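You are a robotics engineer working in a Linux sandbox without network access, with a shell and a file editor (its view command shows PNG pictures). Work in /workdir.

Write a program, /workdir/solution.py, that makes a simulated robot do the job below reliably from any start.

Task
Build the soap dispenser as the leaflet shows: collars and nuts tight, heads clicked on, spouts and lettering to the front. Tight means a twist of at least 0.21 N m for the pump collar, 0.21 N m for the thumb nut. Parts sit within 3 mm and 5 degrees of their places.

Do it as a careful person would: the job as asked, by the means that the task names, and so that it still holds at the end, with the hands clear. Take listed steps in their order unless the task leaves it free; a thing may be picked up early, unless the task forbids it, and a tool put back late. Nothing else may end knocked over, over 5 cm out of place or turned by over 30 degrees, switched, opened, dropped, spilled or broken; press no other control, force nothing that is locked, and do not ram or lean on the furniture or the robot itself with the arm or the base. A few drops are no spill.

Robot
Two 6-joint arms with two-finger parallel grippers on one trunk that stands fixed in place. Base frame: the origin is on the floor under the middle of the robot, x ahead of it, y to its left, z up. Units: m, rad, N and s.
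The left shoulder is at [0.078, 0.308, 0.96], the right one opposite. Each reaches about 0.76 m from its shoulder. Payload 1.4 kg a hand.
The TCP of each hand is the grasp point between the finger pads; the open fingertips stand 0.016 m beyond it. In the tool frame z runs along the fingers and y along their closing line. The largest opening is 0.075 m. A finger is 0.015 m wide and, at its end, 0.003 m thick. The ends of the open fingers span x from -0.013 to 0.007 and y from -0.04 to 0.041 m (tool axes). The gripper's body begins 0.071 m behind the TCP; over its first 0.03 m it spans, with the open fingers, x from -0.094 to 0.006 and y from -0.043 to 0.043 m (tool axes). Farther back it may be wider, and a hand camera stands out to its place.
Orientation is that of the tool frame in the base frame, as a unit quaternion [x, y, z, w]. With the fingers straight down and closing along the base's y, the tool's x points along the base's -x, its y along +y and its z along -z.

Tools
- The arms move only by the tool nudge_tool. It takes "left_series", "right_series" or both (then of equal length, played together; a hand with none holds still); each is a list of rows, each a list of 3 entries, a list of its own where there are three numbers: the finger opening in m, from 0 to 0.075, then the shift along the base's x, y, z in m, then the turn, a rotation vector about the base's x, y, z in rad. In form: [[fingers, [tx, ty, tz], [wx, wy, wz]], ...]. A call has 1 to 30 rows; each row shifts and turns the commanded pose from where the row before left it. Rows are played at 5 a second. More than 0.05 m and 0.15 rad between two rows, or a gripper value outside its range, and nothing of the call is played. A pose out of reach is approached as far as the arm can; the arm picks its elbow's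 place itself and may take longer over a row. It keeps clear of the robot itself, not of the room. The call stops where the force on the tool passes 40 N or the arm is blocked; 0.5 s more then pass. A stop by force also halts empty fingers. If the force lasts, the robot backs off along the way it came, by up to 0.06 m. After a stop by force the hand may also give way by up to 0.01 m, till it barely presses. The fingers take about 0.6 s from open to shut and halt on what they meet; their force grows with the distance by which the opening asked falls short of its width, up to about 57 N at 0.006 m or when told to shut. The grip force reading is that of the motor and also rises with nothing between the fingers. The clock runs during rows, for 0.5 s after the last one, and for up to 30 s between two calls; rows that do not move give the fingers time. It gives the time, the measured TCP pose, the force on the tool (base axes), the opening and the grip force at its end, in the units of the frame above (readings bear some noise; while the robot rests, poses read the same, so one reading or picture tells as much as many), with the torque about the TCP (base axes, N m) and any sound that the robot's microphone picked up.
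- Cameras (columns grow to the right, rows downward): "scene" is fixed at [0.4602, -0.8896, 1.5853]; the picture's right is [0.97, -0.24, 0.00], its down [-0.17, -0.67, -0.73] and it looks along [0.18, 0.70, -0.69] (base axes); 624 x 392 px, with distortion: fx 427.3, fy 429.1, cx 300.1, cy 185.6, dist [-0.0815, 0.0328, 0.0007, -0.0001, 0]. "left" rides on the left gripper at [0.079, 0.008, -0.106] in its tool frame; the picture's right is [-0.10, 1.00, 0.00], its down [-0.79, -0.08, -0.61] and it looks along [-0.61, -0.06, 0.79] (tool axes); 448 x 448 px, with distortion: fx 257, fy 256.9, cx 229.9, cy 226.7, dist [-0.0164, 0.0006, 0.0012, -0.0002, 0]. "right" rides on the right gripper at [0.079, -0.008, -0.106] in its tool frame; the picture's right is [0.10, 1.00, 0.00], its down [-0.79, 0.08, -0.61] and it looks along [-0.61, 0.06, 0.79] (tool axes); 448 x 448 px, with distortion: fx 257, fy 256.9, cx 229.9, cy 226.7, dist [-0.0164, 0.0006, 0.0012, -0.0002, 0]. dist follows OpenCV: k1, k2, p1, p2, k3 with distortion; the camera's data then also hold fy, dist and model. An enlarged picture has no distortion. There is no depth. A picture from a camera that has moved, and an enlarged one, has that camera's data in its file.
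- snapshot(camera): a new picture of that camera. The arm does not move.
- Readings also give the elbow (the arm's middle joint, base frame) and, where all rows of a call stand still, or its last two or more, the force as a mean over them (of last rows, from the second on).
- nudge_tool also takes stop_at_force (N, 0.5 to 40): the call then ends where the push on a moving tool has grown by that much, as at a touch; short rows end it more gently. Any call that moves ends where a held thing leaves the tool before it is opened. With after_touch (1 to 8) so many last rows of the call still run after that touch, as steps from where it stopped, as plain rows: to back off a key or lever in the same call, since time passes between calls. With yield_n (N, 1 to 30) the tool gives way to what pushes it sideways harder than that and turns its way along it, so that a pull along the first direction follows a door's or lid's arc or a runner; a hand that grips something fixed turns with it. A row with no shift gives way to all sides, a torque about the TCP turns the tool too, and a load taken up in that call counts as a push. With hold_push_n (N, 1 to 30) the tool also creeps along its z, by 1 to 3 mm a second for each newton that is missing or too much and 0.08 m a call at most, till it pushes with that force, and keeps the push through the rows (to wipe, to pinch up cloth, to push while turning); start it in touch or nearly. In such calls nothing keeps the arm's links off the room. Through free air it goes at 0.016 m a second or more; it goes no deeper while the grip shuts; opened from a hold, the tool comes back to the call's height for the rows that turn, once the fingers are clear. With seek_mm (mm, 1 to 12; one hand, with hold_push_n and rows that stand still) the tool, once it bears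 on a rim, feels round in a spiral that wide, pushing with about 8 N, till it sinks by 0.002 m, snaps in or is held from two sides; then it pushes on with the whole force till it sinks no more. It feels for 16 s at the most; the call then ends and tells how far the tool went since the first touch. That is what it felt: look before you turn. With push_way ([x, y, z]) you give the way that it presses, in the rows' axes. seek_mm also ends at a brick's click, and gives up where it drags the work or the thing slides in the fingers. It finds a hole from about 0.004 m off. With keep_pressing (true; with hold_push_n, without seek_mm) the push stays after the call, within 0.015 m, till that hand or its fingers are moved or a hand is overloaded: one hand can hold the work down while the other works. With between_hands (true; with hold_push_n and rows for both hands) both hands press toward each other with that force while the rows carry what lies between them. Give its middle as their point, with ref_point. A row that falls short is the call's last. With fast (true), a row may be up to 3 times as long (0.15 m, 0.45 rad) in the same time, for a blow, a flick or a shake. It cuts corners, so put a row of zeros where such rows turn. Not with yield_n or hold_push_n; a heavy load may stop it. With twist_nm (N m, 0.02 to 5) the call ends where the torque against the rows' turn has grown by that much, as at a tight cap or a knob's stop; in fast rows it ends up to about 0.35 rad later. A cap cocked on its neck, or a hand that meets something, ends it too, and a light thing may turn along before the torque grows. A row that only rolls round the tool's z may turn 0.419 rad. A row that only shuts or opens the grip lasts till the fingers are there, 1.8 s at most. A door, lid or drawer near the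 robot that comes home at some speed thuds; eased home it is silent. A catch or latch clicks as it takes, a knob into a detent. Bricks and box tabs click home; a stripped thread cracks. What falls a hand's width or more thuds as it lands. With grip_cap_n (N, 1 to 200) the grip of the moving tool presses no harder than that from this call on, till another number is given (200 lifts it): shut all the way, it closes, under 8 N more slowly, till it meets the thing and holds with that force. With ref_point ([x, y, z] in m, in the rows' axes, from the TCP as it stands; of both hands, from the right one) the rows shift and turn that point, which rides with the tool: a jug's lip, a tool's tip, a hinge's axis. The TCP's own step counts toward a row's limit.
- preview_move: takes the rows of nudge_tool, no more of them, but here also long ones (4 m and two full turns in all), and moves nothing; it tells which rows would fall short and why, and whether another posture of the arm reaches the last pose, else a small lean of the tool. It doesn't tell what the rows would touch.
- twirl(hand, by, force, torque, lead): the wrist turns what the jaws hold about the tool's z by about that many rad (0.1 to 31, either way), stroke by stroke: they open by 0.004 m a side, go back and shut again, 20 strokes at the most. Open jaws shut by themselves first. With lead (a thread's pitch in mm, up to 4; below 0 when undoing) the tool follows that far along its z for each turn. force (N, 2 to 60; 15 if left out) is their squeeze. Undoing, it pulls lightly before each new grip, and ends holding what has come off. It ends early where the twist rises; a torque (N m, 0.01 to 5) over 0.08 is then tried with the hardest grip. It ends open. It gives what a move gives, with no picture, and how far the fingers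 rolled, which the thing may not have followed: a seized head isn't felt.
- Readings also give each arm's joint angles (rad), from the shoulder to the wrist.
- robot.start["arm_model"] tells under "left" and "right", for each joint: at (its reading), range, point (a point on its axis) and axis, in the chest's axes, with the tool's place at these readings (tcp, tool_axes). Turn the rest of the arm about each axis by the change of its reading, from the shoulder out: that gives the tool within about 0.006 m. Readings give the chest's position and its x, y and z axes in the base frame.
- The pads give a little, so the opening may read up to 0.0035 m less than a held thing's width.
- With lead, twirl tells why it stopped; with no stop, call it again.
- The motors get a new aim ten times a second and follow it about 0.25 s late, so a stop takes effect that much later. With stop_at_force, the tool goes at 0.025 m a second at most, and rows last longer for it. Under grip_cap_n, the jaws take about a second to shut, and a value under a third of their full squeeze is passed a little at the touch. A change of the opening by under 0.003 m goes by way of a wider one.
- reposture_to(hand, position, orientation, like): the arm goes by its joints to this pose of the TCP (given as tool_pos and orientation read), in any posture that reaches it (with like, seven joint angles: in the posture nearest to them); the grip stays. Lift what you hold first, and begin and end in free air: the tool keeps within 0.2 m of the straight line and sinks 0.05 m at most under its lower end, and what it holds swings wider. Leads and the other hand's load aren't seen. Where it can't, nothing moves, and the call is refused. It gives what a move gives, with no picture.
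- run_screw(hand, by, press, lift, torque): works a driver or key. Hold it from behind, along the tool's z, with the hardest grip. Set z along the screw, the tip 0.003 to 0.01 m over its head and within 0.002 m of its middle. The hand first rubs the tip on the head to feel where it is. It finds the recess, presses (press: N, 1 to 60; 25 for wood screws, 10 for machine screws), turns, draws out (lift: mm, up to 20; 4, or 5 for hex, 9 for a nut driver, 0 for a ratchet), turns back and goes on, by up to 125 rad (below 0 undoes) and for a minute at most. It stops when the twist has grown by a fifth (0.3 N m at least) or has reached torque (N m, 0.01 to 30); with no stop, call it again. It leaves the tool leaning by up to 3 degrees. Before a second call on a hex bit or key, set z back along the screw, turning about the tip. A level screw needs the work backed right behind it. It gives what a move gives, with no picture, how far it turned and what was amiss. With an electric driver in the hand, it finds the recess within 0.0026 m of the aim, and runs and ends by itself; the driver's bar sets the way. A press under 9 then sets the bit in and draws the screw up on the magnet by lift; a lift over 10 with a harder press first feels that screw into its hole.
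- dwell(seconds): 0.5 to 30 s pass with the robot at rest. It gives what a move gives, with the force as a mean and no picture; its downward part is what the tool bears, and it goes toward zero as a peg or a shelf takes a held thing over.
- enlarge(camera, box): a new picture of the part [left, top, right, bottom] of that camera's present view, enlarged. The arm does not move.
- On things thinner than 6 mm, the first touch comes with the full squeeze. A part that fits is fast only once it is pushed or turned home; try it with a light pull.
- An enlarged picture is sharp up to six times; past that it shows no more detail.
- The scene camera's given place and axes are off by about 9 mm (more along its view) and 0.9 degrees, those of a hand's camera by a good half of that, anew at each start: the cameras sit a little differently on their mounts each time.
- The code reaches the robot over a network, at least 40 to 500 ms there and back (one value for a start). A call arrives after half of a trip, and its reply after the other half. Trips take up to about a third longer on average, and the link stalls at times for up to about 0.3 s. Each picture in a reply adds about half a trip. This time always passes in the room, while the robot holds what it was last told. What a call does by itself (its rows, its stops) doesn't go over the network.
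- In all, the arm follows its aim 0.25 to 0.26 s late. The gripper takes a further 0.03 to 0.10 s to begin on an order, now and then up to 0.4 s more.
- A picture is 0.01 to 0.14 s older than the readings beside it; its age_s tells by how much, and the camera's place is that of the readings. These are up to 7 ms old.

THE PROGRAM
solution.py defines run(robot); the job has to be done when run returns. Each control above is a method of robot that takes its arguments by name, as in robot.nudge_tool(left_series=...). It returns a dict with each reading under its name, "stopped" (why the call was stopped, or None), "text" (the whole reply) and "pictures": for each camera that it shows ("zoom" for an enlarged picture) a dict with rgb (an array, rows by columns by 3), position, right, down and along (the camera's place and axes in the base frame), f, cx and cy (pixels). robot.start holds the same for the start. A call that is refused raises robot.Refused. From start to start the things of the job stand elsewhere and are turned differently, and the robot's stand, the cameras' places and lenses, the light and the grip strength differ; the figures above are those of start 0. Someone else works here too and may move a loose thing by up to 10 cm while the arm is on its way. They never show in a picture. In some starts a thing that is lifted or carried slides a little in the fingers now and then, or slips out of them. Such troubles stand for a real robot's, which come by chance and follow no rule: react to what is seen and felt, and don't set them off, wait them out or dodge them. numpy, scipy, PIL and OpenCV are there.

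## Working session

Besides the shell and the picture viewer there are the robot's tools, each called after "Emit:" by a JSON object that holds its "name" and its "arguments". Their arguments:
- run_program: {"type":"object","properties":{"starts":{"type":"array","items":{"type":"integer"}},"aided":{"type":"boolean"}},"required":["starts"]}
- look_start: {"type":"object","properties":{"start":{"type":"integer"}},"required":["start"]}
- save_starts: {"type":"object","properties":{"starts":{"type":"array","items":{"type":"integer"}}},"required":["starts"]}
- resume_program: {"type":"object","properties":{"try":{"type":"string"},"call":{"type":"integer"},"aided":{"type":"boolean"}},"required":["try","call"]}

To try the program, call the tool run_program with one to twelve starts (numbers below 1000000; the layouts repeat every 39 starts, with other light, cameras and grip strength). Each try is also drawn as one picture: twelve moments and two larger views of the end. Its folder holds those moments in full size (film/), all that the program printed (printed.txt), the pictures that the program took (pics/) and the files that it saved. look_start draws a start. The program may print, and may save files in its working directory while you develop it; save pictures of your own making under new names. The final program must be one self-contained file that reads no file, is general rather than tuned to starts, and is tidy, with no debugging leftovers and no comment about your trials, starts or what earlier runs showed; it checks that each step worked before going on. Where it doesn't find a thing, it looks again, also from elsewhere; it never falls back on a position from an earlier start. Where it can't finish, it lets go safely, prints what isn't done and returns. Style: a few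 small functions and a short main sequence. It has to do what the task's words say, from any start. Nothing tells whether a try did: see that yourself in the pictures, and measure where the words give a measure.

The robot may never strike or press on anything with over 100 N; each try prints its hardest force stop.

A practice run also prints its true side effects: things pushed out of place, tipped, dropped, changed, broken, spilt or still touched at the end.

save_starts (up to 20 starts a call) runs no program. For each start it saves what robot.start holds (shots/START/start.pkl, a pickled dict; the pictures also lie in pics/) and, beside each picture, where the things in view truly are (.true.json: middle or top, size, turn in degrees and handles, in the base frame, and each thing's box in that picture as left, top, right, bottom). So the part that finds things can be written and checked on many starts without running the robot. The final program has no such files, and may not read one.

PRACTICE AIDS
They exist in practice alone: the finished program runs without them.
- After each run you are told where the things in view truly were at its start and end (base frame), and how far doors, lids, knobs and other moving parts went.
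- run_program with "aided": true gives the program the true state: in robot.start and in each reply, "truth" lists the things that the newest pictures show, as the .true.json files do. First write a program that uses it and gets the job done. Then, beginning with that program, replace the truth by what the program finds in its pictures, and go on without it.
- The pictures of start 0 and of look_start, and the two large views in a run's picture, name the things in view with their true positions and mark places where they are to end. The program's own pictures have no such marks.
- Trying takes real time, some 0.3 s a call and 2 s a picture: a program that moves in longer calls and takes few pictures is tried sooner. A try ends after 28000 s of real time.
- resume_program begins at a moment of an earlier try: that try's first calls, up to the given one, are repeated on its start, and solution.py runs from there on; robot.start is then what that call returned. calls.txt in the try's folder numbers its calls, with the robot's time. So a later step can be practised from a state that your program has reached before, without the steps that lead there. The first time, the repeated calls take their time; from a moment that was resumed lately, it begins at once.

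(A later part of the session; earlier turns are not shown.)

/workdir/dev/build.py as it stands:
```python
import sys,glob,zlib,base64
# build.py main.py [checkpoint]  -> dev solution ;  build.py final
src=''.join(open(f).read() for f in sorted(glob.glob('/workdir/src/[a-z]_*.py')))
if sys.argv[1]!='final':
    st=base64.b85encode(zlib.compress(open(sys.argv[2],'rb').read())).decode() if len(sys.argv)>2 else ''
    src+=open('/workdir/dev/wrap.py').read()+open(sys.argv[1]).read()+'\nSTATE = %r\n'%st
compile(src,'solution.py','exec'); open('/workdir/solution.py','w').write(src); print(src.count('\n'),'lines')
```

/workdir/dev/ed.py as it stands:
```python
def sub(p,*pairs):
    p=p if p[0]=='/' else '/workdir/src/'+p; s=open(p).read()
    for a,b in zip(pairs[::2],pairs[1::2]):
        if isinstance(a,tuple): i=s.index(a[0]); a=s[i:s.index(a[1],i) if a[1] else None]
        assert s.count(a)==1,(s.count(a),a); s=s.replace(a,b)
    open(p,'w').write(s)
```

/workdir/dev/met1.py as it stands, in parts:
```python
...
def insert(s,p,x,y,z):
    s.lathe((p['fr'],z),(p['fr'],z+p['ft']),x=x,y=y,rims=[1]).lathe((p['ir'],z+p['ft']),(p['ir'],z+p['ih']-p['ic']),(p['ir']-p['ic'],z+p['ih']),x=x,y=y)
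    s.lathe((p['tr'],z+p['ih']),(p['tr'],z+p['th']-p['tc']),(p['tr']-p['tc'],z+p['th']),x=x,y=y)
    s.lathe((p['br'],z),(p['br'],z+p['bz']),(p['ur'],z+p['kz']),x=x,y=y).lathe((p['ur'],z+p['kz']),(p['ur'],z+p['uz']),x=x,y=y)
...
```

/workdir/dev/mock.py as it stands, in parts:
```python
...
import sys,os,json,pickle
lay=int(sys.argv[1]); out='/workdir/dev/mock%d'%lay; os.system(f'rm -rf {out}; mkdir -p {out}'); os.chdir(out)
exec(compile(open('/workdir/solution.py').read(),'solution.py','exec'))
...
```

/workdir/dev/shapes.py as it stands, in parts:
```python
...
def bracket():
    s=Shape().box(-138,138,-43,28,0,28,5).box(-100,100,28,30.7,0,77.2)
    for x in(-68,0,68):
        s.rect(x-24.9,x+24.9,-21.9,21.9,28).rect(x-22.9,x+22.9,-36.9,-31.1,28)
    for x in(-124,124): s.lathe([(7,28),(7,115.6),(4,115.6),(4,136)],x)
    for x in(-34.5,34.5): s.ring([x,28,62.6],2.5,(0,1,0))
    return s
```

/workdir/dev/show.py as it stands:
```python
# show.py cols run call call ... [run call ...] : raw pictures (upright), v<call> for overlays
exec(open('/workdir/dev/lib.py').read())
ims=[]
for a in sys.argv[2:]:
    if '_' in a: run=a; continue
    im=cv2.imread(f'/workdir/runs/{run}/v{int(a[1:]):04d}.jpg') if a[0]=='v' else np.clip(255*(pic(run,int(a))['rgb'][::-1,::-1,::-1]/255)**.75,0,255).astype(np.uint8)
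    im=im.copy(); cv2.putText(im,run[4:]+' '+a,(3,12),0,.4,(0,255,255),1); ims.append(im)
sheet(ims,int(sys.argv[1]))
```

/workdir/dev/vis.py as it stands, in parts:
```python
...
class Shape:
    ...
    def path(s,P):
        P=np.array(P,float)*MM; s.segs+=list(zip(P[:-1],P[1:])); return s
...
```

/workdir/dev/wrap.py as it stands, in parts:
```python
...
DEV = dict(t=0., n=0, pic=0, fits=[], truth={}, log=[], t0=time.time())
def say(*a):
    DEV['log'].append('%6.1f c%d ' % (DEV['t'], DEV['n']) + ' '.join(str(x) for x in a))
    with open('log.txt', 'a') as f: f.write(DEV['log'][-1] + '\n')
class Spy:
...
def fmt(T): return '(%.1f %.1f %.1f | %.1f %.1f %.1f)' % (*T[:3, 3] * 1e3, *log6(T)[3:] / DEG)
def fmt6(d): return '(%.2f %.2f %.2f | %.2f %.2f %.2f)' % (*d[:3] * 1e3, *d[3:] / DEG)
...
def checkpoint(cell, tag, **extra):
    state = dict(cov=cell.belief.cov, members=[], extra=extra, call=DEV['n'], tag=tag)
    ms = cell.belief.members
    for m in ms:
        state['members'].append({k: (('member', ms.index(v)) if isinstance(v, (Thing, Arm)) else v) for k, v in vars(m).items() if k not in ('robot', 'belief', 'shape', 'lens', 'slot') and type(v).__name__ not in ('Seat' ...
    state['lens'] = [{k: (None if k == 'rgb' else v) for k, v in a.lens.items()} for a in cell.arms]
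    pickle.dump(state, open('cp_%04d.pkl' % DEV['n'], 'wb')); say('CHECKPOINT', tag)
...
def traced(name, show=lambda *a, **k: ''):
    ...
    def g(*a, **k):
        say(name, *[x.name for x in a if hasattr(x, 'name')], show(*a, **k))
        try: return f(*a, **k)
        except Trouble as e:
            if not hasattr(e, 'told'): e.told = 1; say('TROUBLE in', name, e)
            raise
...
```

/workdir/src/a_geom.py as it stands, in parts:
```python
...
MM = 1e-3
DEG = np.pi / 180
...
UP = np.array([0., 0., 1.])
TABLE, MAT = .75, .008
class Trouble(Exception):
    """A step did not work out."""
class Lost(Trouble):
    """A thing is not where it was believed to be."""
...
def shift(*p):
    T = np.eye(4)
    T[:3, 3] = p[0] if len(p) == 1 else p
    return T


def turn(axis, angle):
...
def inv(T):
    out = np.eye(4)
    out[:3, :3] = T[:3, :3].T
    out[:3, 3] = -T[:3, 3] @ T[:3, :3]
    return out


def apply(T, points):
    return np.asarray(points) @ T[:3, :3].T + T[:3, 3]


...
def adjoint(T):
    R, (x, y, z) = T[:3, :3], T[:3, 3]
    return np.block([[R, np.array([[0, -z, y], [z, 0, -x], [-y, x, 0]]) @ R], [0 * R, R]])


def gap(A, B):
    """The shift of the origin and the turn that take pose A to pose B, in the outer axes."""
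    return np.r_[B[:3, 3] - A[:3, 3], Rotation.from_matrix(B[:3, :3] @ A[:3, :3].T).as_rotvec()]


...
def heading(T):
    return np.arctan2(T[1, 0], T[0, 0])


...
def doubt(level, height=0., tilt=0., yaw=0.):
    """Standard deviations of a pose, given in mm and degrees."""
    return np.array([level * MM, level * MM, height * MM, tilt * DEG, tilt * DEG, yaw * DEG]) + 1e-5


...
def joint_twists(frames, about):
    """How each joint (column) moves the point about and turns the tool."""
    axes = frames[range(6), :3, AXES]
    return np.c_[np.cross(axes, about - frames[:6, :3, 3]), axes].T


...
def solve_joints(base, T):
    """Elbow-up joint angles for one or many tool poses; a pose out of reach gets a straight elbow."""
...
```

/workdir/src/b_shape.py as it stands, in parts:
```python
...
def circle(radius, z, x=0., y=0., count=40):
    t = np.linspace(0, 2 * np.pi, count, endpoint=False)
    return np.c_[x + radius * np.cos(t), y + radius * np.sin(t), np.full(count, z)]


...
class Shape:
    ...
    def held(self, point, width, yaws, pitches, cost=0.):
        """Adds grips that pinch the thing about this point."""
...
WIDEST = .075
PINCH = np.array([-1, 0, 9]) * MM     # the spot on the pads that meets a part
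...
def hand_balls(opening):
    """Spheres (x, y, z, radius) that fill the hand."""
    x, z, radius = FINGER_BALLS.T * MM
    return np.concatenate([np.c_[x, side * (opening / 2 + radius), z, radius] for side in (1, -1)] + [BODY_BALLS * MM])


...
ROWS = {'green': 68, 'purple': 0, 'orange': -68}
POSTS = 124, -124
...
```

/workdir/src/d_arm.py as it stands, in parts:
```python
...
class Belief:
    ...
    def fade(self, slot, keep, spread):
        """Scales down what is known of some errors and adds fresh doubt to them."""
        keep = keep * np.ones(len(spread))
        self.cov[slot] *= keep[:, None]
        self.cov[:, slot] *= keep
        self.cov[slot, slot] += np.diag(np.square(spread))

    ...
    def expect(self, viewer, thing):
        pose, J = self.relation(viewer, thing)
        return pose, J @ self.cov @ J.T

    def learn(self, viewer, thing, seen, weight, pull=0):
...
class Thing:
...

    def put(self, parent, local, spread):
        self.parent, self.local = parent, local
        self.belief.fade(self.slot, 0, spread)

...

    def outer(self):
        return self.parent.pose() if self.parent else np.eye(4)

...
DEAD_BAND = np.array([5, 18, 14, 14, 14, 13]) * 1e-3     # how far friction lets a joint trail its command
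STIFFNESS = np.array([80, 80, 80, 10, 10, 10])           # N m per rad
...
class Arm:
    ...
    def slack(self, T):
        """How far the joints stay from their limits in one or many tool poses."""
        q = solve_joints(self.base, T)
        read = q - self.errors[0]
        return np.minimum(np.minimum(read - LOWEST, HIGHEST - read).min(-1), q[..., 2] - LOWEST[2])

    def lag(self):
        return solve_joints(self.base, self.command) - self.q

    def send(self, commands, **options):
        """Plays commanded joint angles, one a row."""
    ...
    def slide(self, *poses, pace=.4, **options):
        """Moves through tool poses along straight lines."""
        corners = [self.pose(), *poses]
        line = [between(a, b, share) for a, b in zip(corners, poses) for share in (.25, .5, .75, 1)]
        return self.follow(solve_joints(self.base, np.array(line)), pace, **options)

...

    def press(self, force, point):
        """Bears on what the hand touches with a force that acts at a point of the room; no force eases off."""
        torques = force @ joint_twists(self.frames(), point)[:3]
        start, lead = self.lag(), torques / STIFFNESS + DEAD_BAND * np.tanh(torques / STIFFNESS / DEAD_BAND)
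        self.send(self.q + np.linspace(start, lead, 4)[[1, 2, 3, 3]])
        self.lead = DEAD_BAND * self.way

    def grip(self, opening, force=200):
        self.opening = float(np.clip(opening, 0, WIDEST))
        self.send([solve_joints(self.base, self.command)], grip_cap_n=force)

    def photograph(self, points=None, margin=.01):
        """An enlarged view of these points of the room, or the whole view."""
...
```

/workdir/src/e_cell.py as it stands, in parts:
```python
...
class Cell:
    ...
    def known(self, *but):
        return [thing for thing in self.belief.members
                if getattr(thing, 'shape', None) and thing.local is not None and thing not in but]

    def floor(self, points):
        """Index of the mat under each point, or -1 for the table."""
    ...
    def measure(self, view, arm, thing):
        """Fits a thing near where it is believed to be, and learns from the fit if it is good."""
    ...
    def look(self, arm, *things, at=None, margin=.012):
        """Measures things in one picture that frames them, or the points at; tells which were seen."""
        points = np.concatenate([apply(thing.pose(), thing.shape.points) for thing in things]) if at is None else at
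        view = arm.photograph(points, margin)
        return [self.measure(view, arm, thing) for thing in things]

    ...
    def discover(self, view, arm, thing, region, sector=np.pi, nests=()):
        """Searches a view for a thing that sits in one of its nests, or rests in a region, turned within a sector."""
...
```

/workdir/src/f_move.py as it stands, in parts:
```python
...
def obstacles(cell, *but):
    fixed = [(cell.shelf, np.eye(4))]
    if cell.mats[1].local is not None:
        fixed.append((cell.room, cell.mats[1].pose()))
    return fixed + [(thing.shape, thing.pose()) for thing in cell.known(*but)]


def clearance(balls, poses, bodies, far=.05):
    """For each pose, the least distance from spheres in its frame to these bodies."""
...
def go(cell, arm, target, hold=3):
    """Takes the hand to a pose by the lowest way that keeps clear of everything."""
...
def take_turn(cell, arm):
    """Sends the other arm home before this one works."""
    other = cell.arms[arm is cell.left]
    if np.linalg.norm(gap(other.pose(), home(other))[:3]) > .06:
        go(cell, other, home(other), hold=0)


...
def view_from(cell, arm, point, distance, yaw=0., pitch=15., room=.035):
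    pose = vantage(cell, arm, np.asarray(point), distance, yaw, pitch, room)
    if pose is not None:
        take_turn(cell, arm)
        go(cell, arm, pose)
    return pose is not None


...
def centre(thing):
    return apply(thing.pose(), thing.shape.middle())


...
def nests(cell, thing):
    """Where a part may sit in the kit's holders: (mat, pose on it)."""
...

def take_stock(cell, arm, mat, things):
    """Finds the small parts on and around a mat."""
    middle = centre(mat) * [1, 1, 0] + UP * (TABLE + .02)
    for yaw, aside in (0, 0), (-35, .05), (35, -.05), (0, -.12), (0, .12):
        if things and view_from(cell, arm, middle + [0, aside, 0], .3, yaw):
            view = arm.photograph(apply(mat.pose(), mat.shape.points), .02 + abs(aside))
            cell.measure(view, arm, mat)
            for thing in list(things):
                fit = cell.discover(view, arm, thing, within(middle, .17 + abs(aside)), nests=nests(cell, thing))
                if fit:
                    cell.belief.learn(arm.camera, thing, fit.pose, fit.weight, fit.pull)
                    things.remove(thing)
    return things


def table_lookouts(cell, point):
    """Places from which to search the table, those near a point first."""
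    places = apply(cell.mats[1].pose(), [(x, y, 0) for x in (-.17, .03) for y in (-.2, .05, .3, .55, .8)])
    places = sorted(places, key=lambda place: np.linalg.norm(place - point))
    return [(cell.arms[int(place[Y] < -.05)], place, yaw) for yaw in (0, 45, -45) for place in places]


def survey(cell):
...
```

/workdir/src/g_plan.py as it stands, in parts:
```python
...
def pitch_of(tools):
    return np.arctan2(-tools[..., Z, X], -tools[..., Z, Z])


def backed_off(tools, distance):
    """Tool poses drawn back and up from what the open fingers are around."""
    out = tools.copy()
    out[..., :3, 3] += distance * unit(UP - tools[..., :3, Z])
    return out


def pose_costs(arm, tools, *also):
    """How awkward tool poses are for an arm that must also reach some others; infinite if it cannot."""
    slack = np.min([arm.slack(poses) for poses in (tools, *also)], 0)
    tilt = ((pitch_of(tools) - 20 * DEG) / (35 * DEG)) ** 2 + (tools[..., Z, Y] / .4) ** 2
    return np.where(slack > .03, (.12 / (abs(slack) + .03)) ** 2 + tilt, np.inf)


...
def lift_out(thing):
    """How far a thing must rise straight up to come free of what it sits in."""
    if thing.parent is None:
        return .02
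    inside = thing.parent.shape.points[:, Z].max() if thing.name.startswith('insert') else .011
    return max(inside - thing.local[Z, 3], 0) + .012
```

```bash
cd /workdir && cat > src/h_hand.py <<'EOF'


# ---------------------------------------------------------------- picking up and putting down

class Seat(collections.namedtuple('Seat', 'parent local clear entry')):
    """Where a part belongs.  So far above that place it is clear of its seat, and so far it meets the tight fit."""

    def pose(self):
        return self.parent.pose() @ self.local

    def height(self, thing):
        return (inv(self.pose()) @ thing.pose())[Z, 3]


CLOSE = np.array([.4 * MM] * 2 + [.7 * MM] + [.7 * DEG] * 3)
IN_HAND = np.array([1.5 * MM, .4 * MM, 1.5 * MM, 1 * DEG, 2.5 * DEG, 1 * DEG])


def see(cell, arm, thing, spread):
    thing.loosen(spread)
    if not cell.look(arm, thing)[0]:
        raise Lost(thing)


def reach_around(cell, arm, thing, grip):
    """Brings the open fingers around a thing, looking at it on the way."""
    target = lambda distance: backed_off(thing.pose() @ grip.tool, distance)
    above = min(apply(thing.pose(), thing.shape.points)[:, Z].max() - target(0)[Z, 3], .04)
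    roomy = lambda extra: clearance(hand_balls(grip.width + extra), target(.004)[None], obstacles(cell, thing)) > .003
    take_turn(cell, arm)
    arm.opening = min(grip.width + next(filter(roomy, (.026, .018)), .012), WIDEST)
    go(cell, arm, target(above + .04))
    see(cell, arm, thing, doubt(3, .2, .2, 3))
    arm.slide(target(above + .015), target(.004))
    see(cell, arm, thing, doubt(1, .2, .2, 1))
    arm.settle(target(0), PINCH, 2 * CLOSE, 5)


def pick(cell, arm, thing, grip):
    rise = lift_out(thing)
    reach_around(cell, arm, thing, grip)
    arm.grip(0)
    if not -.005 < arm.width - grip.width < .003:
        let_go(arm, grip.width)
        raise Lost(thing)
    thing.put(arm, inv(grip.tool), IN_HAND, PINCH)
    arm.held = thing
    arm.slide(shift(rise * UP) @ arm.pose())
    check_hold(cell, arm)


def check_hold(cell, arm):
    """Measures how the held thing sits in the fingers, which may have changed."""
    for spread in .4, 4:
        arm.held.loosen(spread * IN_HAND * [1, .1, 1, .1, 1, .1], PINCH)
        if cell.look(arm, arm.held)[0]:
            return
    raise Lost(arm.held)


def let_go(arm, width, away=.06):
    arm.press(0 * UP)
    arm.grip(width + .012)
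    arm.held = None
    arm.slide(backed_off(arm.pose(), away))


def set_down(cell, arm, pose):
    """Stands or lays the held thing on the table."""
    thing = arm.held
    target = lambda height: shift(height * UP) @ pose @ inv(thing.local)
    go(cell, arm, target(.025))
    check_hold(cell, arm)
    arm.settle(target(.012), PINCH, 3 * CLOSE, 3)
    arm.slide(target(-.006), pace=.15)
    arm.press(-3 * UP)
    thing.put(None, shift(*(thing.pose() - pose)[:2, 3], 0) @ pose, doubt(2, 1, 1, 2))
    let_go(arm, arm.width + .01)
    see(cell, arm, thing, doubt(4, .2, .2, 4))


def watch_seat(cell, arm, thing, seat, wide=False):
    """Measures a part and the things around its seat in one picture."""
    mouth = apply(seat.pose(), seat.entry * UP)
    near = [other for other in cell.known(thing, *cell.mats)
            if other.parent not in (None, *cell.mats) and np.linalg.norm(centre(other) - mouth) < .07]
    points = np.r_[apply(thing.pose(), thing.shape.points), apply(seat.pose(), thing.shape.points)]
    at = np.r_[points, apply(cell.bracket.pose(), cell.bracket.shape.points)] if wide else points[
        abs(points[:, Z] - mouth[Z]) < .09]
    cell.bracket.loosen(doubt(.5, .05, .05, .2))
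    things = list(dict.fromkeys([cell.bracket] * wide + [seat.parent, *near, thing]))
    seen = dict(zip(things, cell.look(arm, *things, at=at, margin=.02)))
    return seen[thing] and seen[seat.parent]


def enter(cell, arm, seat, depth):
    """Lines the held part up over its seat and eases it in by depth; tries around that place if it meets the rim."""
    thing = arm.held
    target = lambda height, aside=(0, 0): seat.pose() @ shift(*aside, height) @ inv(thing.local)
    go(cell, arm, target(seat.clear + .018))
    check_hold(cell, arm)
    watch_seat(cell, arm, thing, seat, wide=True)
    if seat.clear > seat.entry:
        arm.settle(target(seat.clear + .006), thing.local[:3, 3], 2 * CLOSE, 4)
    for aside in np.r_[np.zeros((2, 3)), circle(1.2 * MM, 0, count=6), circle(2.4 * MM, 0, count=9)][:, :2]:
        arm.lead = DEAD_BAND * arm.way
        arm.slide(target(seat.entry + .004, aside), pace=.2)
        for _ in range(4):
            watch_seat(cell, arm, thing, seat)
            before = arm.q
            arm.settle(target(seat.entry + .002, aside), thing.local[:3, 3], CLOSE)
            if abs(arm.q - before).max() < .006:
                break
        for height in seat.entry - depth * np.array([.3, 1]):
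            arm.settle(target(height, aside), thing.local[:3, 3], CLOSE * [1.5, 1.5, 1, 2, 2, 2], 3)
        if seat.height(thing) < seat.entry - depth / 2:
            return
    raise Trouble(f'the {thing.name} does not go into its seat')


def push_home(cell, arm, seat, force):
    """Sinks the held part to the bottom of its seat and lets go of it there."""
    thing = arm.held
    arm.lead = DEAD_BAND * arm.way
    arm.slide(seat.pose() @ inv(thing.local), pace=.15)
    for _ in range(4):
        before = seat.height(thing)
        arm.press(-force * UP)
        if before - seat.height(thing) < .5 * MM:
            break
    arm.press(0 * UP)
    watch_seat(cell, arm, thing, seat)
    if seat.height(thing) > .003:
        raise Trouble(f'the {thing.name} sticks {seat.height(thing) / MM:.0f} mm above its seat')
    thing.put(seat.parent, seat.local, doubt(.5, .8, .6, 1))
    let_go(arm, arm.width + .002)
    watch_seat(cell, arm, thing, seat)


def bring(cell, thing, seat):
    """Picks a part up with a grip that suits its seat, by way of stopovers if need be; gives the arm that holds it."""
    for _ in range(5):
        arm, grip, end, final = plan_move(cell, thing, seat.pose() @ thing.shape.turns, seat.clear + .018)
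        pick(cell, arm, thing, grip)
        if final:
            thing.local = thing.local @ inv(end) @ seat.pose()
            return arm
        set_down(cell, arm, end)
    raise Trouble(f'cannot bring the {thing.name} to its seat')


def seats(cell):
    """Every part with its seat, in the leaflet's order."""
    on = lambda parent, x, y, z, clear, entry=None: Seat(parent, shift(x * MM, y * MM, z * MM), clear * MM, (entry or clear) * MM)
    plan = {plate: on(cell.bracket, -34, y, 19, 9) for plate, y in zip(cell.plates[::-1], sorted(ROWS.values()))}
    plan |= {refill: on(cell.bracket, 0, y, 6, 22) for refill, y in zip(cell.refills[::-1], sorted(ROWS.values()))}
    plan |= {insert: on(refill, 0, 0, 11, 113, 40) for insert, refill in zip(cell.inserts, cell.refills)}
    plan |= {collar: on(refill, 0, 0, 111, 39, 15) for collar, refill in zip(cell.collars, cell.refills)}
    plan[cell.bar] = on(cell.bracket, 0, 0, 115.6, 41, 20.4)
    plan |= {nut: on(cell.bracket, 0, y, 123.6, 12.4) for nut, y in zip(cell.nuts, POSTS)}
    return plan | {head: on(insert, 0, 0, 130.8, 8.2) for head, insert in zip(cell.heads, cell.inserts)}
EOF
python3 - <<'EOF'
import sys; sys.path.insert(0,'/workdir/dev')
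from ed import sub
sub('g_plan.py',("    if thing.parent is None:",None),"    return .128 if thing.parent and thing.name.startswith('insert') else .022\n")
sub('d_arm.py',("    def put(self","    def outer"),
'''    def put(self, parent, local, spread, pivot=None):
        self.parent, self.local = parent, local
        self.belief.fade(self.slot, 0, 0 * spread)
        self.loosen(spread, pivot)

    def loosen(self, spread, pivot=None):
        """Adds doubt, in the parent's axes and about the thing's origin or a pivot."""
        lever = adjoint(np.eye(4) if pivot is None else shift(pivot - self.local[:3, 3]))
        self.belief.cov[self.slot, self.slot] += lever * spread ** 2 @ lever.T

''',
("    def press(self","    def grip("),
'''    def press(self, force):
        """Bears with a force on what the held thing touches; no force eases off."""
        frames = self.frames()
        lead = force @ joint_twists(frames, apply(frames[-1], PINCH))[:3] / STIFFNESS
        lead += DEAD_BAND * np.tanh(2 * lead / DEAD_BAND)
        self.send(self.q + np.linspace(self.lag(), lead, 4)[[1, 2, 3, 3]])
        self.lead, self.way = self.lag(), np.where(abs(lead) > DEAD_BAND / 2, np.sign(lead), self.way)

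''')
sub('f_move.py',("def take_stock","def table_lookouts"),
'''def take_stock(cell, arm, mat, things):
    """Finds the small parts on a mat; gives those that are not there."""
    middle = centre(mat) * [1, 1, 0] + UP * TABLE
    for yaw, ahead in (0, .02), (0, .12), (-35, .06), (35, .06):
        if things and view_from(cell, arm, middle + [ahead, 0, ahead / 2], .3, yaw):
            view = arm.photograph(apply(mat.pose(), mat.shape.points), .02)
            cell.measure(view, arm, mat)
            for thing in list(things):
                region = lambda places: (cell.floor(places) == cell.mats.index(mat)) & (not nests(cell, thing))
                fit = cell.discover(view, arm, thing, region, nests=nests(cell, thing))
                if fit:
                    cell.belief.learn(arm.camera, thing, fit.pose, fit.weight, fit.pull)
                    things.remove(thing)
    return things


''')
EOF
cat > dev/m2.py <<'EOF'
for n in('calibrate','take_stock','comb','pick','set_down','enter','push_home','let_go'): traced(n)
_plan=plan_move
def plan_move(cell,thing,goals,rise):
    t=time.process_time(); a,g,e,f=r=_plan(cell,thing,goals,rise); T=thing.pose()@g.tool; E=e@g.tool
    d=lambda T:'yaw %.0f pitch %.0f slack %.2f'%(heading(T@turn(Z,np.pi/2))/DEG-90,pitch_of(T)/DEG,a.slack(T))
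    say('plan',thing.name,a.name,'w%.0f'%(g.width*1e3),'z%.0f'%(apply(g.tool,PINCH)[2]*1e3),d(T),'->',d(E),'final' if f else fmt(e),'%.1fs'%(time.process_time()-t)); return r
_settle=Arm.settle
def settle(s,target,tip,allowed,tries=8):
    n=DEV['n']; m0=gap(s.pose()@shift(tip),target@shift(tip)); ok=_settle(s,target,tip,allowed,tries); say('  settle',ok,DEV['n']-n,fmt6(m0),'->',fmt6(gap(s.pose()@shift(tip),target@shift(tip)))); return ok
Arm.settle=settle
_press=Arm.press
def press(s,f):
    a=s.pose(); _press(s,f); say('  press',f,'moved',fmt6(gap(a,s.pose())),'F',np.array(DEV['last'][s.name+'_force']))
Arm.press=press
_grip=Arm.grip
def grip(s,*a,**k):
    _grip(s,*a,**k); say('  grip %.1f -> %.1f %.0fN'%(s.opening*1e3,s.width*1e3,s.squeeze))
Arm.grip=grip
_watch=watch_seat
def watch_seat(cell,arm,thing,seat,**k):
    ok=_watch(cell,arm,thing,seat,**k); c=cell.belief.expect(seat.parent,thing)[1]; say('  SEAT',thing.name,ok,fmt(inv(seat.pose())@thing.pose()),'sd',np.sqrt(np.diag(c))[:3]*1e3); return ok
def dev_main(cell,state):
    if not state: survey(cell); checkpoint(cell,'survey')
    for thing,seat in seats(cell).items():
        if thing.parent is seat.parent: continue
        arm=bring(cell,thing,seat)
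        if thing in cell.collars:
            checkpoint(cell,'collar held'); enter(cell,arm,seat,.002); checkpoint(cell,'collar on'); return
        enter(cell,arm,seat,.005); push_home(cell,arm,seat,5); checkpoint(cell,thing.name)
EOF
python3 dev/build.py dev/m2.py && timeout 550 python3 dev/mock.py 10; grep -v "^.\{8,14\} \(fit\|discover\)" dev/mock10/log.txt | cut -c1-170 | tail -n +12 | head -70
```

```text
1647 lines
Traceback (most recent call last):
  File "solution.py", line 1609, in run
  File "solution.py", line 1642, in dev_main
  File "solution.py", line 1504, in bring
  File "solution.py", line 1599, in g
  File "solution.py", line 1405, in pick
Lost: lost sight of the purple refill

t 329 calls 209 real 114
  40.9 c28 comb 
  65.2 c43 take_stock right right mat 
  78.4 c51 comb 
  93.8 c60 take_stock left left mat 
  97.5 c62 comb 
 139.2 c89 CHECKPOINT survey
 139.2 c89 plan orange plate left w44 z24 yaw 0 pitch 22 slack 1.13 -> yaw -16 pitch 22 slack 0.66 final 0.1s
 139.2 c89 pick left orange plate 
 149.2 c95   settle True 1 (0.18 2.38 -4.80 | -0.00 0.08 -0.08) -> (0.05 0.30 -0.59 | -0.66 -0.09 -0.11)
 150.2 c96   grip 0.0 -> 43.9 57N
 152.5 c98 enter left 
 160.3 c101   SEAT orange plate True (3.3 3.1 28.9 | 0.2 -0.3 -0.1) sd [0.4 0.2 0.3]
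 162.8 c103   SEAT orange plate True (0.6 0.4 14.0 | 0.1 -0.2 -0.0) sd [0.3 0.2 0.3]
 164.0 c104   settle True 1 (-0.70 -0.16 -3.00 | -0.02 0.18 0.01) -> (-0.00 0.00 -0.04 | -0.05 -0.07 -0.01)
 165.2 c105   settle True 1 (-0.01 0.01 -3.54 | -0.05 -0.07 -0.01) -> (0.01 0.00 -0.03 | -0.17 -0.15 -0.02)
 166.4 c106   settle True 1 (0.00 0.01 -3.53 | -0.17 -0.15 -0.02) -> (0.01 0.01 -0.03 | -0.29 -0.23 -0.02)
 166.4 c106 push_home left 
 169.6 c108   press [-0. -0. -5.] moved (-8.26 10.56 -18.50 | 2.64 2.19 -0.10) F [ 1.9 -3.   3.4]
 171.2 c109   press [-0. -0. -5.] moved (-7.36 9.43 -18.10 | 2.27 1.90 -0.07) F [ 2.  -3.   3.3]
 172.8 c110   press [-0. -0. -5.] moved (-6.31 8.07 -16.82 | 1.84 1.56 -0.05) F [ 2.1 -3.2  3.3]
 174.4 c111   press [-0. -0. -5.] moved (-6.26 8.25 -15.80 | 1.78 1.47 -0.03) F [ 2.5 -3.8  3.5]
 176.0 c112   press [0. 0. 0.] moved (0.00 0.00 0.00 | 0.00 0.00 0.00) F [ 0. -0. -0.]
 176.5 c113   SEAT orange plate True (-42.5 30.5 -70.7 | 6.3 9.4 -0.3) sd [0.8 0.9 0.3]
 176.5 c113 let_go left 
 178.1 c114   press [0. 0. 0.] moved (0.00 0.00 0.00 | 0.00 0.00 -0.00) F [ 0. -0. -0.]
 178.1 c114 MOCK released plate orange (-76.8 -37.2 -51.5 | 6.3 9.3 -0.3) world (325.6 -93.3 698.5 | 7.6 8.3 -16.2)
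 178.1 c114 MOCK HIT {'bracket': np.float64(-0.0051092138251767226)}
 179.1 c115   grip 57.9 -> 57.9 0N
 179.1 c115 MOCK HIT {'plate orange': np.float64(-0.0021920261496198835)}
 182.0 c117   SEAT orange plate False (0.0 0.0 0.0 | 0.0 0.0 0.0) sd [0.5 0.5 0.8]
 182.0 c117 CHECKPOINT orange plate
 182.0 c117 plan purple plate left w44 z24 yaw -1 pitch 29 slack 1.14 -> yaw -16 pitch 30 slack 1.11 final 0.0s
 182.0 c117 pick left purple plate 
 193.0 c122   settle True 1 (1.96 2.46 -4.34 | 0.13 0.01 0.04) -> (0.22 0.22 -0.69 | -0.64 0.36 -0.20)
 194.0 c123   grip 0.0 -> 43.9 57N
 196.3 c125 enter left 
 204.1 c128   SEAT purple plate True (3.9 2.7 28.4 | -0.0 -0.9 -0.2) sd [0.4 0.2 0.2]
 206.6 c130   SEAT purple plate True (0.3 0.1 14.1 | 0.1 0.2 0.0) sd [0.4 0.2 0.2]
 207.8 c131   settle True 1 (-0.34 0.04 -3.15 | -0.12 -0.14 -0.00) -> (-0.07 -0.02 -0.07 | -0.16 -0.30 -0.20)
 208.3 c132   SEAT purple plate True (0.0 0.0 11.0 | 0.1 0.6 0.2) sd [0.3 0.2 0.2]
 208.3 c132   settle True 0 (-0.01 -0.02 -0.04 | -0.24 -0.60 -0.15) -> (-0.01 -0.02 -0.04 | -0.24 -0.60 -0.15)
 209.5 c133   settle True 1 (-0.02 -0.01 -3.54 | -0.24 -0.60 -0.15) -> (-0.03 0.01 -0.06 | -0.36 -0.69 -0.15)
 210.7 c134   settle True 1 (-0.04 0.02 -3.56 | -0.36 -0.69 -0.15) -> (-0.03 0.01 -0.06 | -0.48 -0.77 -0.15)
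 210.7 c134 push_home left 
 214.1 c136   press [-0. -0. -5.] moved (-13.72 14.62 -20.42 | 3.45 3.49 -0.40) F [ 1.  -1.6  3.9]
 215.7 c137   press [-0. -0. -5.] moved (-12.83 12.46 -17.34 | 2.73 3.21 -0.40) F [ 1.1 -1.6  3.9]
 217.3 c138   press [-0. -0. -5.] moved (-11.46 10.85 -14.89 | 2.23 2.81 -0.31) F [ 1.2 -1.7  3.8]
 218.9 c139   press [-0. -0. -5.] moved (-10.11 9.33 -13.01 | 1.81 2.43 -0.24) F [ 1.3 -1.7  3.8]
 220.5 c140   press [0. 0. 0.] moved (0.00 0.00 0.00 | 0.00 0.00 0.00) F [ 0. -0. -0.]
 221.0 c141   SEAT purple plate True (-66.7 34.8 -66.4 | 6.3 14.6 -1.1) sd [0.9 1.1 0.2]
 221.0 c141 let_go left 
 222.6 c142   press [0. 0. 0.] moved (0.00 -0.00 0.00 | 0.00 0.00 -0.00) F [ 0. -0. -0.]
 222.6 c142 MOCK released plate purple (-99.0 35.0 -48.4 | 6.2 9.2 -1.5) world (324.3 -17.7 701.6 | 7.5 8.3 -17.4)
 223.6 c143   grip 57.9 -> 57.9 0N
 223.6 c143 MOCK HIT {'plate purple': np.float64(-0.002350481379849579)}
 226.5 c145   SEAT purple plate False (0.0 0.0 0.0 | 0.0 0.0 0.0) sd [0.5 0.5 0.8]
 226.5 c145 CHECKPOINT purple plate
 226.5 c145 plan green plate left w44 z24 yaw -0 pitch 29 slack 0.99 -> yaw -16 pitch 30 slack 1.18 final 0.1s
 226.5 c145 pick left green plate 
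 237.1 c150   settle True 1 (1.59 2.42 -4.42 | 0.05 0.21 -0.36) -> (0.15 0.06 -0.73 | -0.16 0.28 -0.27)
 238.1 c151   grip 0.0 -> 43.8 57N
 240.4 c153 enter left 
 247.8 c156   SEAT green plate True (1.9 2.1 28.6 | -0.1 0.1 -0.0) sd [0.4 0.2 0.3]
 250.3 c158   SEAT green plate True (0.3 0.1 14.2 | 0.1 -0.1 0.1) sd [0.3 0.2 0.2]
 251.5 c159   settle True 1 (-0.29 -0.04 -3.20 | -0.07 0.09 -0.09) -> (-0.19 -0.15 -0.08 | -0.21 -0.04 -0.09)
 252.0 c160   SEAT green plate True (0.2 0.2 11.1 | 0.2 0.1 0.1) sd [0.3 0.2 0.2]
 252.0 c160   settle True 0 (-0.21 -0.18 -0.06 | -0.20 -0.05 -0.07) -> (-0.21 -0.18 -0.06 | -0.20 -0.05 -0.07)
 253.2 c161   settle True 1 (-0.22 -0.17 -3.56 | -0.20 -0.05 -0.07) -> (-0.05 -0.02 -0.07 | -0.21 -0.22 -0.30)
 254.4 c162   settle True 1 (-0.06 -0.02 -3.57 | -0.21 -0.22 -0.30) -> (-0.05 -0.01 -0.07 | -0.32 -0.34 -0.32)
 254.4 c162 push_home left 
```

```bash
cd /workdir && python3 - <<'EOF'
import sys; sys.path.insert(0,'/workdir/dev')
from ed import sub
sub('h_hand.py',("def push_home(","    watch_seat(cell, arm, thing, seat)\n    if seat.height"),
'''def push_home(cell, arm, seat):
    """Sinks the held part to the bottom of its seat and lets go of it there."""
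    thing = arm.held
    target = lambda height: seat.pose() @ shift(height * UP) @ inv(thing.local)
    arm.lead = DEAD_BAND * arm.way
    arm.slide(target(0), pace=.15)
    arm.settle(target(-.003), thing.local[:3, 3], 2 * CLOSE, 2)
    arm.press(0 * UP)
''',"    arm.press(-3 * UP)\n","")
sub('/workdir/dev/m2.py',"push_home(cell,arm,seat,5)","push_home(cell,arm,seat)")
EOF
python3 dev/build.py dev/m2.py && timeout 550 python3 dev/mock.py 10; grep -E "plan|MOCK|TROUBLE|BAD|CHECK|rror" dev/mock10/log.txt | cut -c1-170 | head -70
```

```text
1643 lines
t 557 calls 373 real 176
 139.2 c89 CHECKPOINT survey
 139.2 c89 plan orange plate left w44 z24 yaw 0 pitch 22 slack 1.13 -> yaw -16 pitch 22 slack 0.66 final 0.1s
 171.7 c110 MOCK released plate orange (-34.7 -67.8 17.9 | 0.1 0.1 -0.0) world (357.7 -134.3 767.9 | 0.1 0.1 -16.0)
 175.6 c113 CHECKPOINT orange plate
 175.6 c113 plan purple plate left w44 z24 yaw -1 pitch 29 slack 1.15 -> yaw -16 pitch 30 slack 1.12 final 0.1s
 201.9 c128  fit l orange plate BAD none moved (0.00 0.00 0.00 | 0.00 0.00 0.00) truth [ 0.4 -0.2 -0.1] tilt 0 0.1s
 208.4 c134  fit l orange plate BAD none moved (0.00 0.00 0.00 | 0.00 0.00 0.00) truth [ 0.4 -0.2 -0.1] tilt 0 0.1s
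 220.5 c144  fit l orange plate BAD none moved (0.00 0.00 0.00 | 0.00 0.00 0.00) truth [ 0.5 -0.1 -0.1] tilt 0 0.1s
 222.1 c145 MOCK released plate purple (-33.1 0.6 15.7 | 0.1 0.5 -0.0) world (378.1 -68.9 765.7 | 0.1 0.5 -16.0)
 226.0 c148  fit l orange plate BAD none moved (0.00 0.00 0.00 | 0.00 0.00 0.00) truth [ 0.6 -0.3 -0.1] tilt 0 0.1s
 226.0 c148 CHECKPOINT purple plate
 226.0 c148 plan green plate left w44 z24 yaw -0 pitch 29 slack 1.00 -> yaw -16 pitch 30 slack 1.19 final 0.1s
 249.6 c161  fit l purple plate BAD none moved (0.00 0.00 0.00 | 0.00 0.00 0.00) truth [-1.   0.3  1.1] tilt 0 0.1s
 251.3 c163  fit l purple plate BAD none moved (0.00 0.00 0.00 | 0.00 0.00 0.00) truth [-1.   0.3  1.1] tilt 0 0.1s
 258.6 c169  fit l purple plate BAD none moved (0.00 0.00 0.00 | 0.00 0.00 0.00) truth [-0.8  0.2  1.1] tilt 0 0.1s
 260.2 c170 MOCK released plate green (-33.7 67.9 16.6 | -0.0 -0.3 0.3) world (396.1 -4.1 766.6 | -0.1 -0.3 -15.7)
 264.1 c173  fit l purple plate BAD none moved (0.00 0.00 0.00 | 0.00 0.00 0.00) truth [-0.8  0.   1.1] tilt 0 0.0s
 264.1 c173 CHECKPOINT green plate
 264.1 c173 plan orange refill left w42 z88 yaw -15 pitch 36 slack 0.64 -> yaw -106 pitch 36 slack 0.54 final 0.2s
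 287.1 c186  fit l bracket BAD sc 0.42 tint 0.00 n 184 sur 0.1 moved (0.00 0.00 0.00 | 0.00 0.00 0.00) truth [ 0.8 -0.5 -0.3] tilt 0 0.2s
 300.2 c196 MOCK released refill orange (0.6 -68.6 4.8 | -0.0 0.6 -179.9) world (391.5 -144.8 754.8 | -0.1 -0.6 164.1)
 304.1 c199 CHECKPOINT orange refill
 304.1 c199 plan purple refill left w23 z119 yaw -2 pitch 50 slack 0.71 -> yaw -76 pitch 50 slack 1.04 final 0.2s
 346.1 c227 MOCK released refill purple (0.2 -0.8 3.2 | 0.2 0.1 -0.7) world (409.8 -79.5 753.2 | 0.3 0.1 -16.7)
 350.0 c230 CHECKPOINT purple refill
 350.0 c230 plan green refill left w48 z88 yaw -42 pitch 24 slack 0.80 -> yaw -16 pitch 24 slack 0.85 final 0.2s
 387.6 c258 MOCK released refill green (0.4 68.2 3.2 | -0.4 0.3 -179.9) world (428.9 -13.2 753.2 | 0.4 -0.4 164.1)
 391.5 c261 CHECKPOINT green refill
 391.5 c261 plan insert 1 right w13 z125 yaw -0 pitch 39 slack 1.08 -> yaw 29 pitch 38 slack 1.06 final 0.4s
 412.4 c273  fit r green plate BAD none moved (0.00 0.00 0.00 | 0.00 0.00 0.00) truth [ 0.6 -0.2  0.3] tilt 0 0.1s
 412.4 c273  fit r purple refill BAD none moved (0.00 0.00 0.00 | 0.00 0.00 0.00) truth [0.4 0.8 0.4] tilt 0 0.1s
 429.1 c285  fit r insert 1 BAD sc 0.46 tint 1.00 n 21 sur 0.0 moved (0.00 0.00 0.00 | 0.00 0.00 0.00) truth [-0.7 -0.9  0.3] tilt 0 0.2s
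 430.7 c286 MOCK released insert (1.3 68.0 12.2 | -0.1 0.6 45.8) world (429.8 -13.7 762.2 | -0.0 0.6 29.8)
 434.6 c289 CHECKPOINT insert 1
 434.6 c289 plan insert 2 right w13 z125 yaw -15 pitch 39 slack 1.06 -> yaw 28 pitch 38 slack 0.86 final 0.4s
 452.3 c300  fit r purple plate BAD none moved (0.00 0.00 0.00 | 0.00 0.00 0.00) truth [-0.1 -1.   0.1] tilt 0 0.1s
 452.3 c300  fit r orange refill BAD none moved (0.00 0.00 0.00 | 0.00 0.00 0.00) truth [-0.  -0.5 -0.1] tilt 0 0.1s
 472.6 c315  fit r insert 2 BAD sc 0.43 tint 1.00 n 18 sur 0.1 moved (0.00 0.00 0.00 | 0.00 0.00 0.00) truth [-0.9 -1.9  0.1] tilt 0 0.2s
 474.2 c316 MOCK released insert (0.6 -0.1 11.9 | 0.2 0.5 59.6) world (410.3 -79.0 761.9 | 0.3 0.4 43.6)
 478.1 c319 CHECKPOINT insert 2
 478.1 c319 plan insert 3 right w13 z125 yaw -15 pitch 38 slack 0.96 -> yaw -1 pitch 38 slack 0.73 final 0.4s
 496.0 c330  fit r orange plate BAD none moved (0.00 0.00 0.00 | 0.00 0.00 0.00) truth [-0.3 -1.  -0.3] tilt 0 0.0s
 501.3 c333  fit r orange plate BAD none moved (0.00 0.00 0.00 | 0.00 0.00 0.00) truth [-0.6 -1.1 -0.3] tilt 0 0.0s
 503.0 c335  fit r orange plate BAD none moved (0.00 0.00 0.00 | 0.00 0.00 0.00) truth [-0.7 -1.1 -0.3] tilt 0 0.0s
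 516.3 c345  fit r insert 3 BAD sc 0.39 tint 1.00 n 24 sur 0.0 moved (0.00 0.00 0.00 | 0.00 0.00 0.00) truth [-1.3 -1.3 -0.2] tilt 0 0.2s
 517.9 c346 MOCK released insert (0.8 -68.3 13.6 | 0.2 0.3 30.6) world (391.7 -144.5 763.6 | 0.3 0.3 14.6)
 521.8 c349  fit r orange plate BAD none moved (0.00 0.00 0.00 | 0.00 0.00 0.00) truth [-0.8 -0.9 -0.3] tilt 0 0.0s
 521.8 c349 CHECKPOINT insert 3
 521.8 c349 plan collar 1 right w31 z11 yaw -90 pitch 22 slack 0.57 -> yaw 74 pitch 22 slack 0.64 final 0.6s
 534.9 c358 CHECKPOINT collar held
 556.7 c373 CHECKPOINT collar on
 556.7 c373 CHECKPOINT end
```

```bash
cd /workdir && python3 - <<'EOF'
import sys; sys.path.insert(0,'/workdir/dev')
from ed import sub
sub('g_plan.py',"""    return np.where(slack > .03, (.12 / (abs(slack) + .03)) ** 2 + tilt, np.inf)""",
"""    roll = (solve_joints(arm.base, tools)[..., 5] / 1.8) ** 2
    return np.where(slack > .03, (.12 / (abs(slack) + .03)) ** 2 + tilt + roll, np.inf)""")
EOF
python3 dev/build.py dev/m2.py
```

```text
1644 lines
```

Emit:
{"name": "run_program", "arguments": {"starts": [10,18,15], "aided": true}}

```text
start 10: the program ran to its end; ended at 821 s after 710 calls; force stops 1, the hardest at 40 N; side effects: sd bracket is still touched; sd plate0 is still touched; picture: runs/012_start10/film.png
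truly, at the start (base frame, m): dispenser bracket middle [0.404, -0.077, 0.818], turned -106.0 degrees; shampoo plate middle [0.478, 0.225, 0.773], turned -90.0 degrees; shampoo refill middle [0.54, 0.186, 0.82], turned 48.0 degrees; pump insert middle [0.595, -0.323, 0.831], turned -90.0 degrees; conditioner plate middle [0.478, 0.135, 0.773], turned -90.0 degrees; conditioner refill middle [0.7, 0.342, 0.812], turned -32.0 degrees; pump insert middle [0.595, -0.385, 0.831], turned -90.0 degrees; body wash plate middle [0.478, 0.315, 0.773], turned -90.0 degrees; body wash refill middle [0.652, 0.243, 0.812], turned 165.0 degrees; pump insert middle [0.595, -0.447, 0.831], turned -90.0 degrees; lock bar middle [0.403, 0.225, 0.77], turned -90.0 degrees; pump collar middle [0.528, -0.315, 0.766], turned -90.0 degrees; pump head middle [0.457, -0.315, 0.768], turned -90.0 degrees; pump collar middle [0.528, -0.385, 0.766], turned -90.0 degrees; pump head middle [0.457, -0.385, 0.768], turned -90.0 degrees; pump collar middle [0.528, -0.455, 0.766], turned -90.0 degrees
truly, at the end (base frame, m): dispenser bracket middle [0.412, -0.081, 0.818], turned -106.0 degrees; shampoo plate middle [0.42, -0.011, 0.778], turned -105.0 degrees; shampoo refill middle [0.54, 0.186, 0.82], turned 48.0 degrees; pump insert middle [0.595, -0.323, 0.831], turned -90.0 degrees; conditioner plate middle [0.385, -0.073, 0.78], turned -106.0 degrees; conditioner refill middle [0.7, 0.342, 0.812], turned -32.0 degrees; pump insert middle [0.595, -0.385, 0.831], turned -90.0 degrees; body wash plate middle [0.366, -0.138, 0.78], turned -107.0 degrees; body wash refill middle [0.652, 0.243, 0.812], turned 165.0 degrees; pump insert middle [0.595, -0.447, 0.831], turned -90.0 degrees;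 lock bar middle [0.403, 0.225, 0.77], turned -90.0 degrees; pump collar middle [0.528, -0.315, 0.766], turned -90.0 degrees; pump head middle [0.457, -0.315, 0.768], turned -90.0 degrees; pump collar middle [0.528, -0.385, 0.766], turned -90.0 degrees; pump head middle [0.457, -0.385, 0.768], turned -90.0 degrees; pump collar middle [0.528, -0.455, 0.766], turned -90.0 degrees
d
    raise Trouble(f'the {self.name} arm was stopped: {reply["stopped"] or "out of reach"}')
<run_path>.Trouble: the left arm was stopped: stopped in row 2 (left hand): the force on the tool passed its limit at 40 N (the readings are from after the stop); the commanded pose is now the measured one

t 821 calls 710 real 1011

start 18: the program ran to its end; ended at 260 s after 109 calls; force stops 0; side effects: none; picture: runs/012_start18/film.png
truly, at the start (base frame, m): dispenser bracket middle [0.414, -0.134, 0.818], turned -92.0 degrees; shampoo plate middle [0.378, 0.175, 0.773], turned -90.0 degrees; shampoo refill middle [0.502, 0.404, 0.812], turned -124.0 degrees; pump insert middle [0.495, -0.373, 0.831], turned -90.0 degrees; conditioner plate middle [0.378, 0.085, 0.773], turned -90.0 degrees; conditioner refill middle [0.583, 0.133, 0.812], turned -157.0 degrees; pump insert middle [0.495, -0.435, 0.831], turned -90.0 degrees; body wash plate middle [0.378, 0.265, 0.773], turned -90.0 degrees; body wash refill middle [0.278, -0.014, 0.812], turned 169.0 degrees; pump insert middle [0.495, -0.497, 0.831], turned -90.0 degrees; lock bar middle [0.303, 0.175, 0.77], turned -90.0 degrees; pump collar middle [0.428, -0.365, 0.766], turned -90.0 degrees; pump head middle [0.357, -0.365, 0.768], turned -90.0 degrees; pump collar middle [0.428, -0.435, 0.766], turned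 -90.0 degrees; pump head middle [0.357, -0.435, 0.768], turned -90.0 degrees; pump collar middle [0.428, -0.505, 0.766], turned -90.0 degrees
truly, at the end (base frame, m): dispenser bracket middle [0.414, -0.134, 0.818], turned -92.0 degrees; shampoo plate middle [0.378, 0.175, 0.773], turned -90.0 degrees; shampoo refill middle [0.502, 0.404, 0.812], turned -124.0 degrees; pump insert middle [0.495, -0.373, 0.831], turned -90.0 degrees; conditioner plate middle [0.378, 0.085, 0.773], turned -90.0 degrees; conditioner refill middle [0.583, 0.133, 0.812], turned -157.0 degrees; pump insert middle [0.495, -0.435, 0.831], turned -90.0 degrees; body wash plate middle [0.378, 0.265, 0.773], turned -90.0 degrees; body wash refill middle [0.278, -0.014, 0.812], turned 169.0 degrees; pump insert middle [0.495, -0.497, 0.831], turned -90.0 degrees; lock bar middle [0.303, 0.175, 0.77], turned -90.0 degrees; pump collar middle [0.428, -0.365, 0.766], turned -90.0 degrees; pump head middle [0.357, -0.365, 0.768], turned -90.0 degrees; pump collar middle [0.428, -0.435, 0.766], turned -90.0 degrees; pump head middle [0.357, -0.435, 0.768], turned -90.0 degrees; pump collar middle [0.428, -0.505, 0.766], turned -90.0 degrees
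grip)
    ~~~~~~~~~~~~^^^^^^^^^^^^^^^^^^^^^^^^
  File "solution.py", line 1396, in reach_around
    see(cell, arm, thing, doubt(1, .2, .2, 1))
    ~~~^^^^^^^^^^^^^^^^^^^^^^^^^^^^^^^^^^^^^^^
  File "solution.py", line 1383, in see
    raise Lost(thing)
<run_path>.Lost: lost sight of the orange plate

t 259 calls 109 real 292

start 15: the program ran to its end; ended at 188 s after 83 calls; force stops 0; side effects: none; picture: runs/012_start15/film.png
truly, at the start (base frame, m): dispenser bracket middle [0.444, 0.054, 0.818], turned -75.0 degrees; shampoo plate middle [0.428, 0.375, 0.773], turned -90.0 degrees; shampoo refill middle [0.525, 0.498, 0.82], turned 164.0 degrees; pump insert middle [0.545, -0.173, 0.831], turned -90.0 degrees; conditioner plate middle [0.428, 0.285, 0.773], turned -90.0 degrees; conditioner refill middle [0.293, 0.463, 0.812], turned -89.0 degrees; pump insert middle [0.545, -0.235, 0.831], turned -90.0 degrees; body wash plate middle [0.428, 0.465, 0.773], turned -90.0 degrees; body wash refill middle [0.328, 0.126, 0.812], turned 179.0 degrees; pump insert middle [0.545, -0.297, 0.831], turned -90.0 degrees; lock bar middle [0.353, 0.375, 0.77], turned -90.0 degrees; pump collar middle [0.478, -0.165, 0.766], turned -90.0 degrees; pump head middle [0.407, -0.165, 0.768], turned -90.0 degrees; pump collar middle [0.478, -0.235, 0.766], turned -90.0 degrees; pump head middle [0.407, -0.235, 0.768], turned -90.0 degrees; pump collar middle [0.478, -0.305, 0.766], turned -90.0 degrees
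truly, at the end (base frame, m): dispenser bracket middle [0.444, 0.054, 0.818], turned -75.0 degrees; shampoo plate middle [0.428, 0.375, 0.773], turned -90.0 degrees; shampoo refill middle [0.525, 0.498, 0.82], turned 164.0 degrees; pump insert middle [0.545, -0.173, 0.831], turned -90.0 degrees; conditioner plate middle [0.428, 0.285, 0.773], turned -90.0 degrees; conditioner refill middle [0.293, 0.463, 0.812], turned -89.0 degrees; pump insert middle [0.545, -0.235, 0.831], turned -90.0 degrees; body wash plate middle [0.428, 0.465, 0.773], turned -90.0 degrees; body wash refill middle [0.328, 0.126, 0.812], turned 179.0 degrees; pump insert middle [0.545, -0.297, 0.831], turned -90.0 degrees; lock bar middle [0.353, 0.375, 0.77], turned -90.0 degrees; pump collar middle [0.478, -0.165, 0.766], turned -90.0 degrees; pump head middle [0.407, -0.165, 0.768], turned -90.0 degrees; pump collar middle [0.478, -0.235, 0.766], turned -90.0 degrees; pump head middle [0.407, -0.235, 0.768], turned -90.0 degrees; pump collar middle [0.478, -0.305, 0.766], turned -90.0 degrees
ll,thing,goals,rise); T=thing.pose()@g.tool; E=e@g.tool
                                     ~~~~~^^^^^^^^^^^^^^^^^^^^^^^
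  File "solution.py", line 1354, in plan_move
    raise Trouble(f'no grip brings the {thing.name} to its place')
<run_path>.Trouble: no grip brings the orange plate to its place

t 188 calls 83 real 234
```

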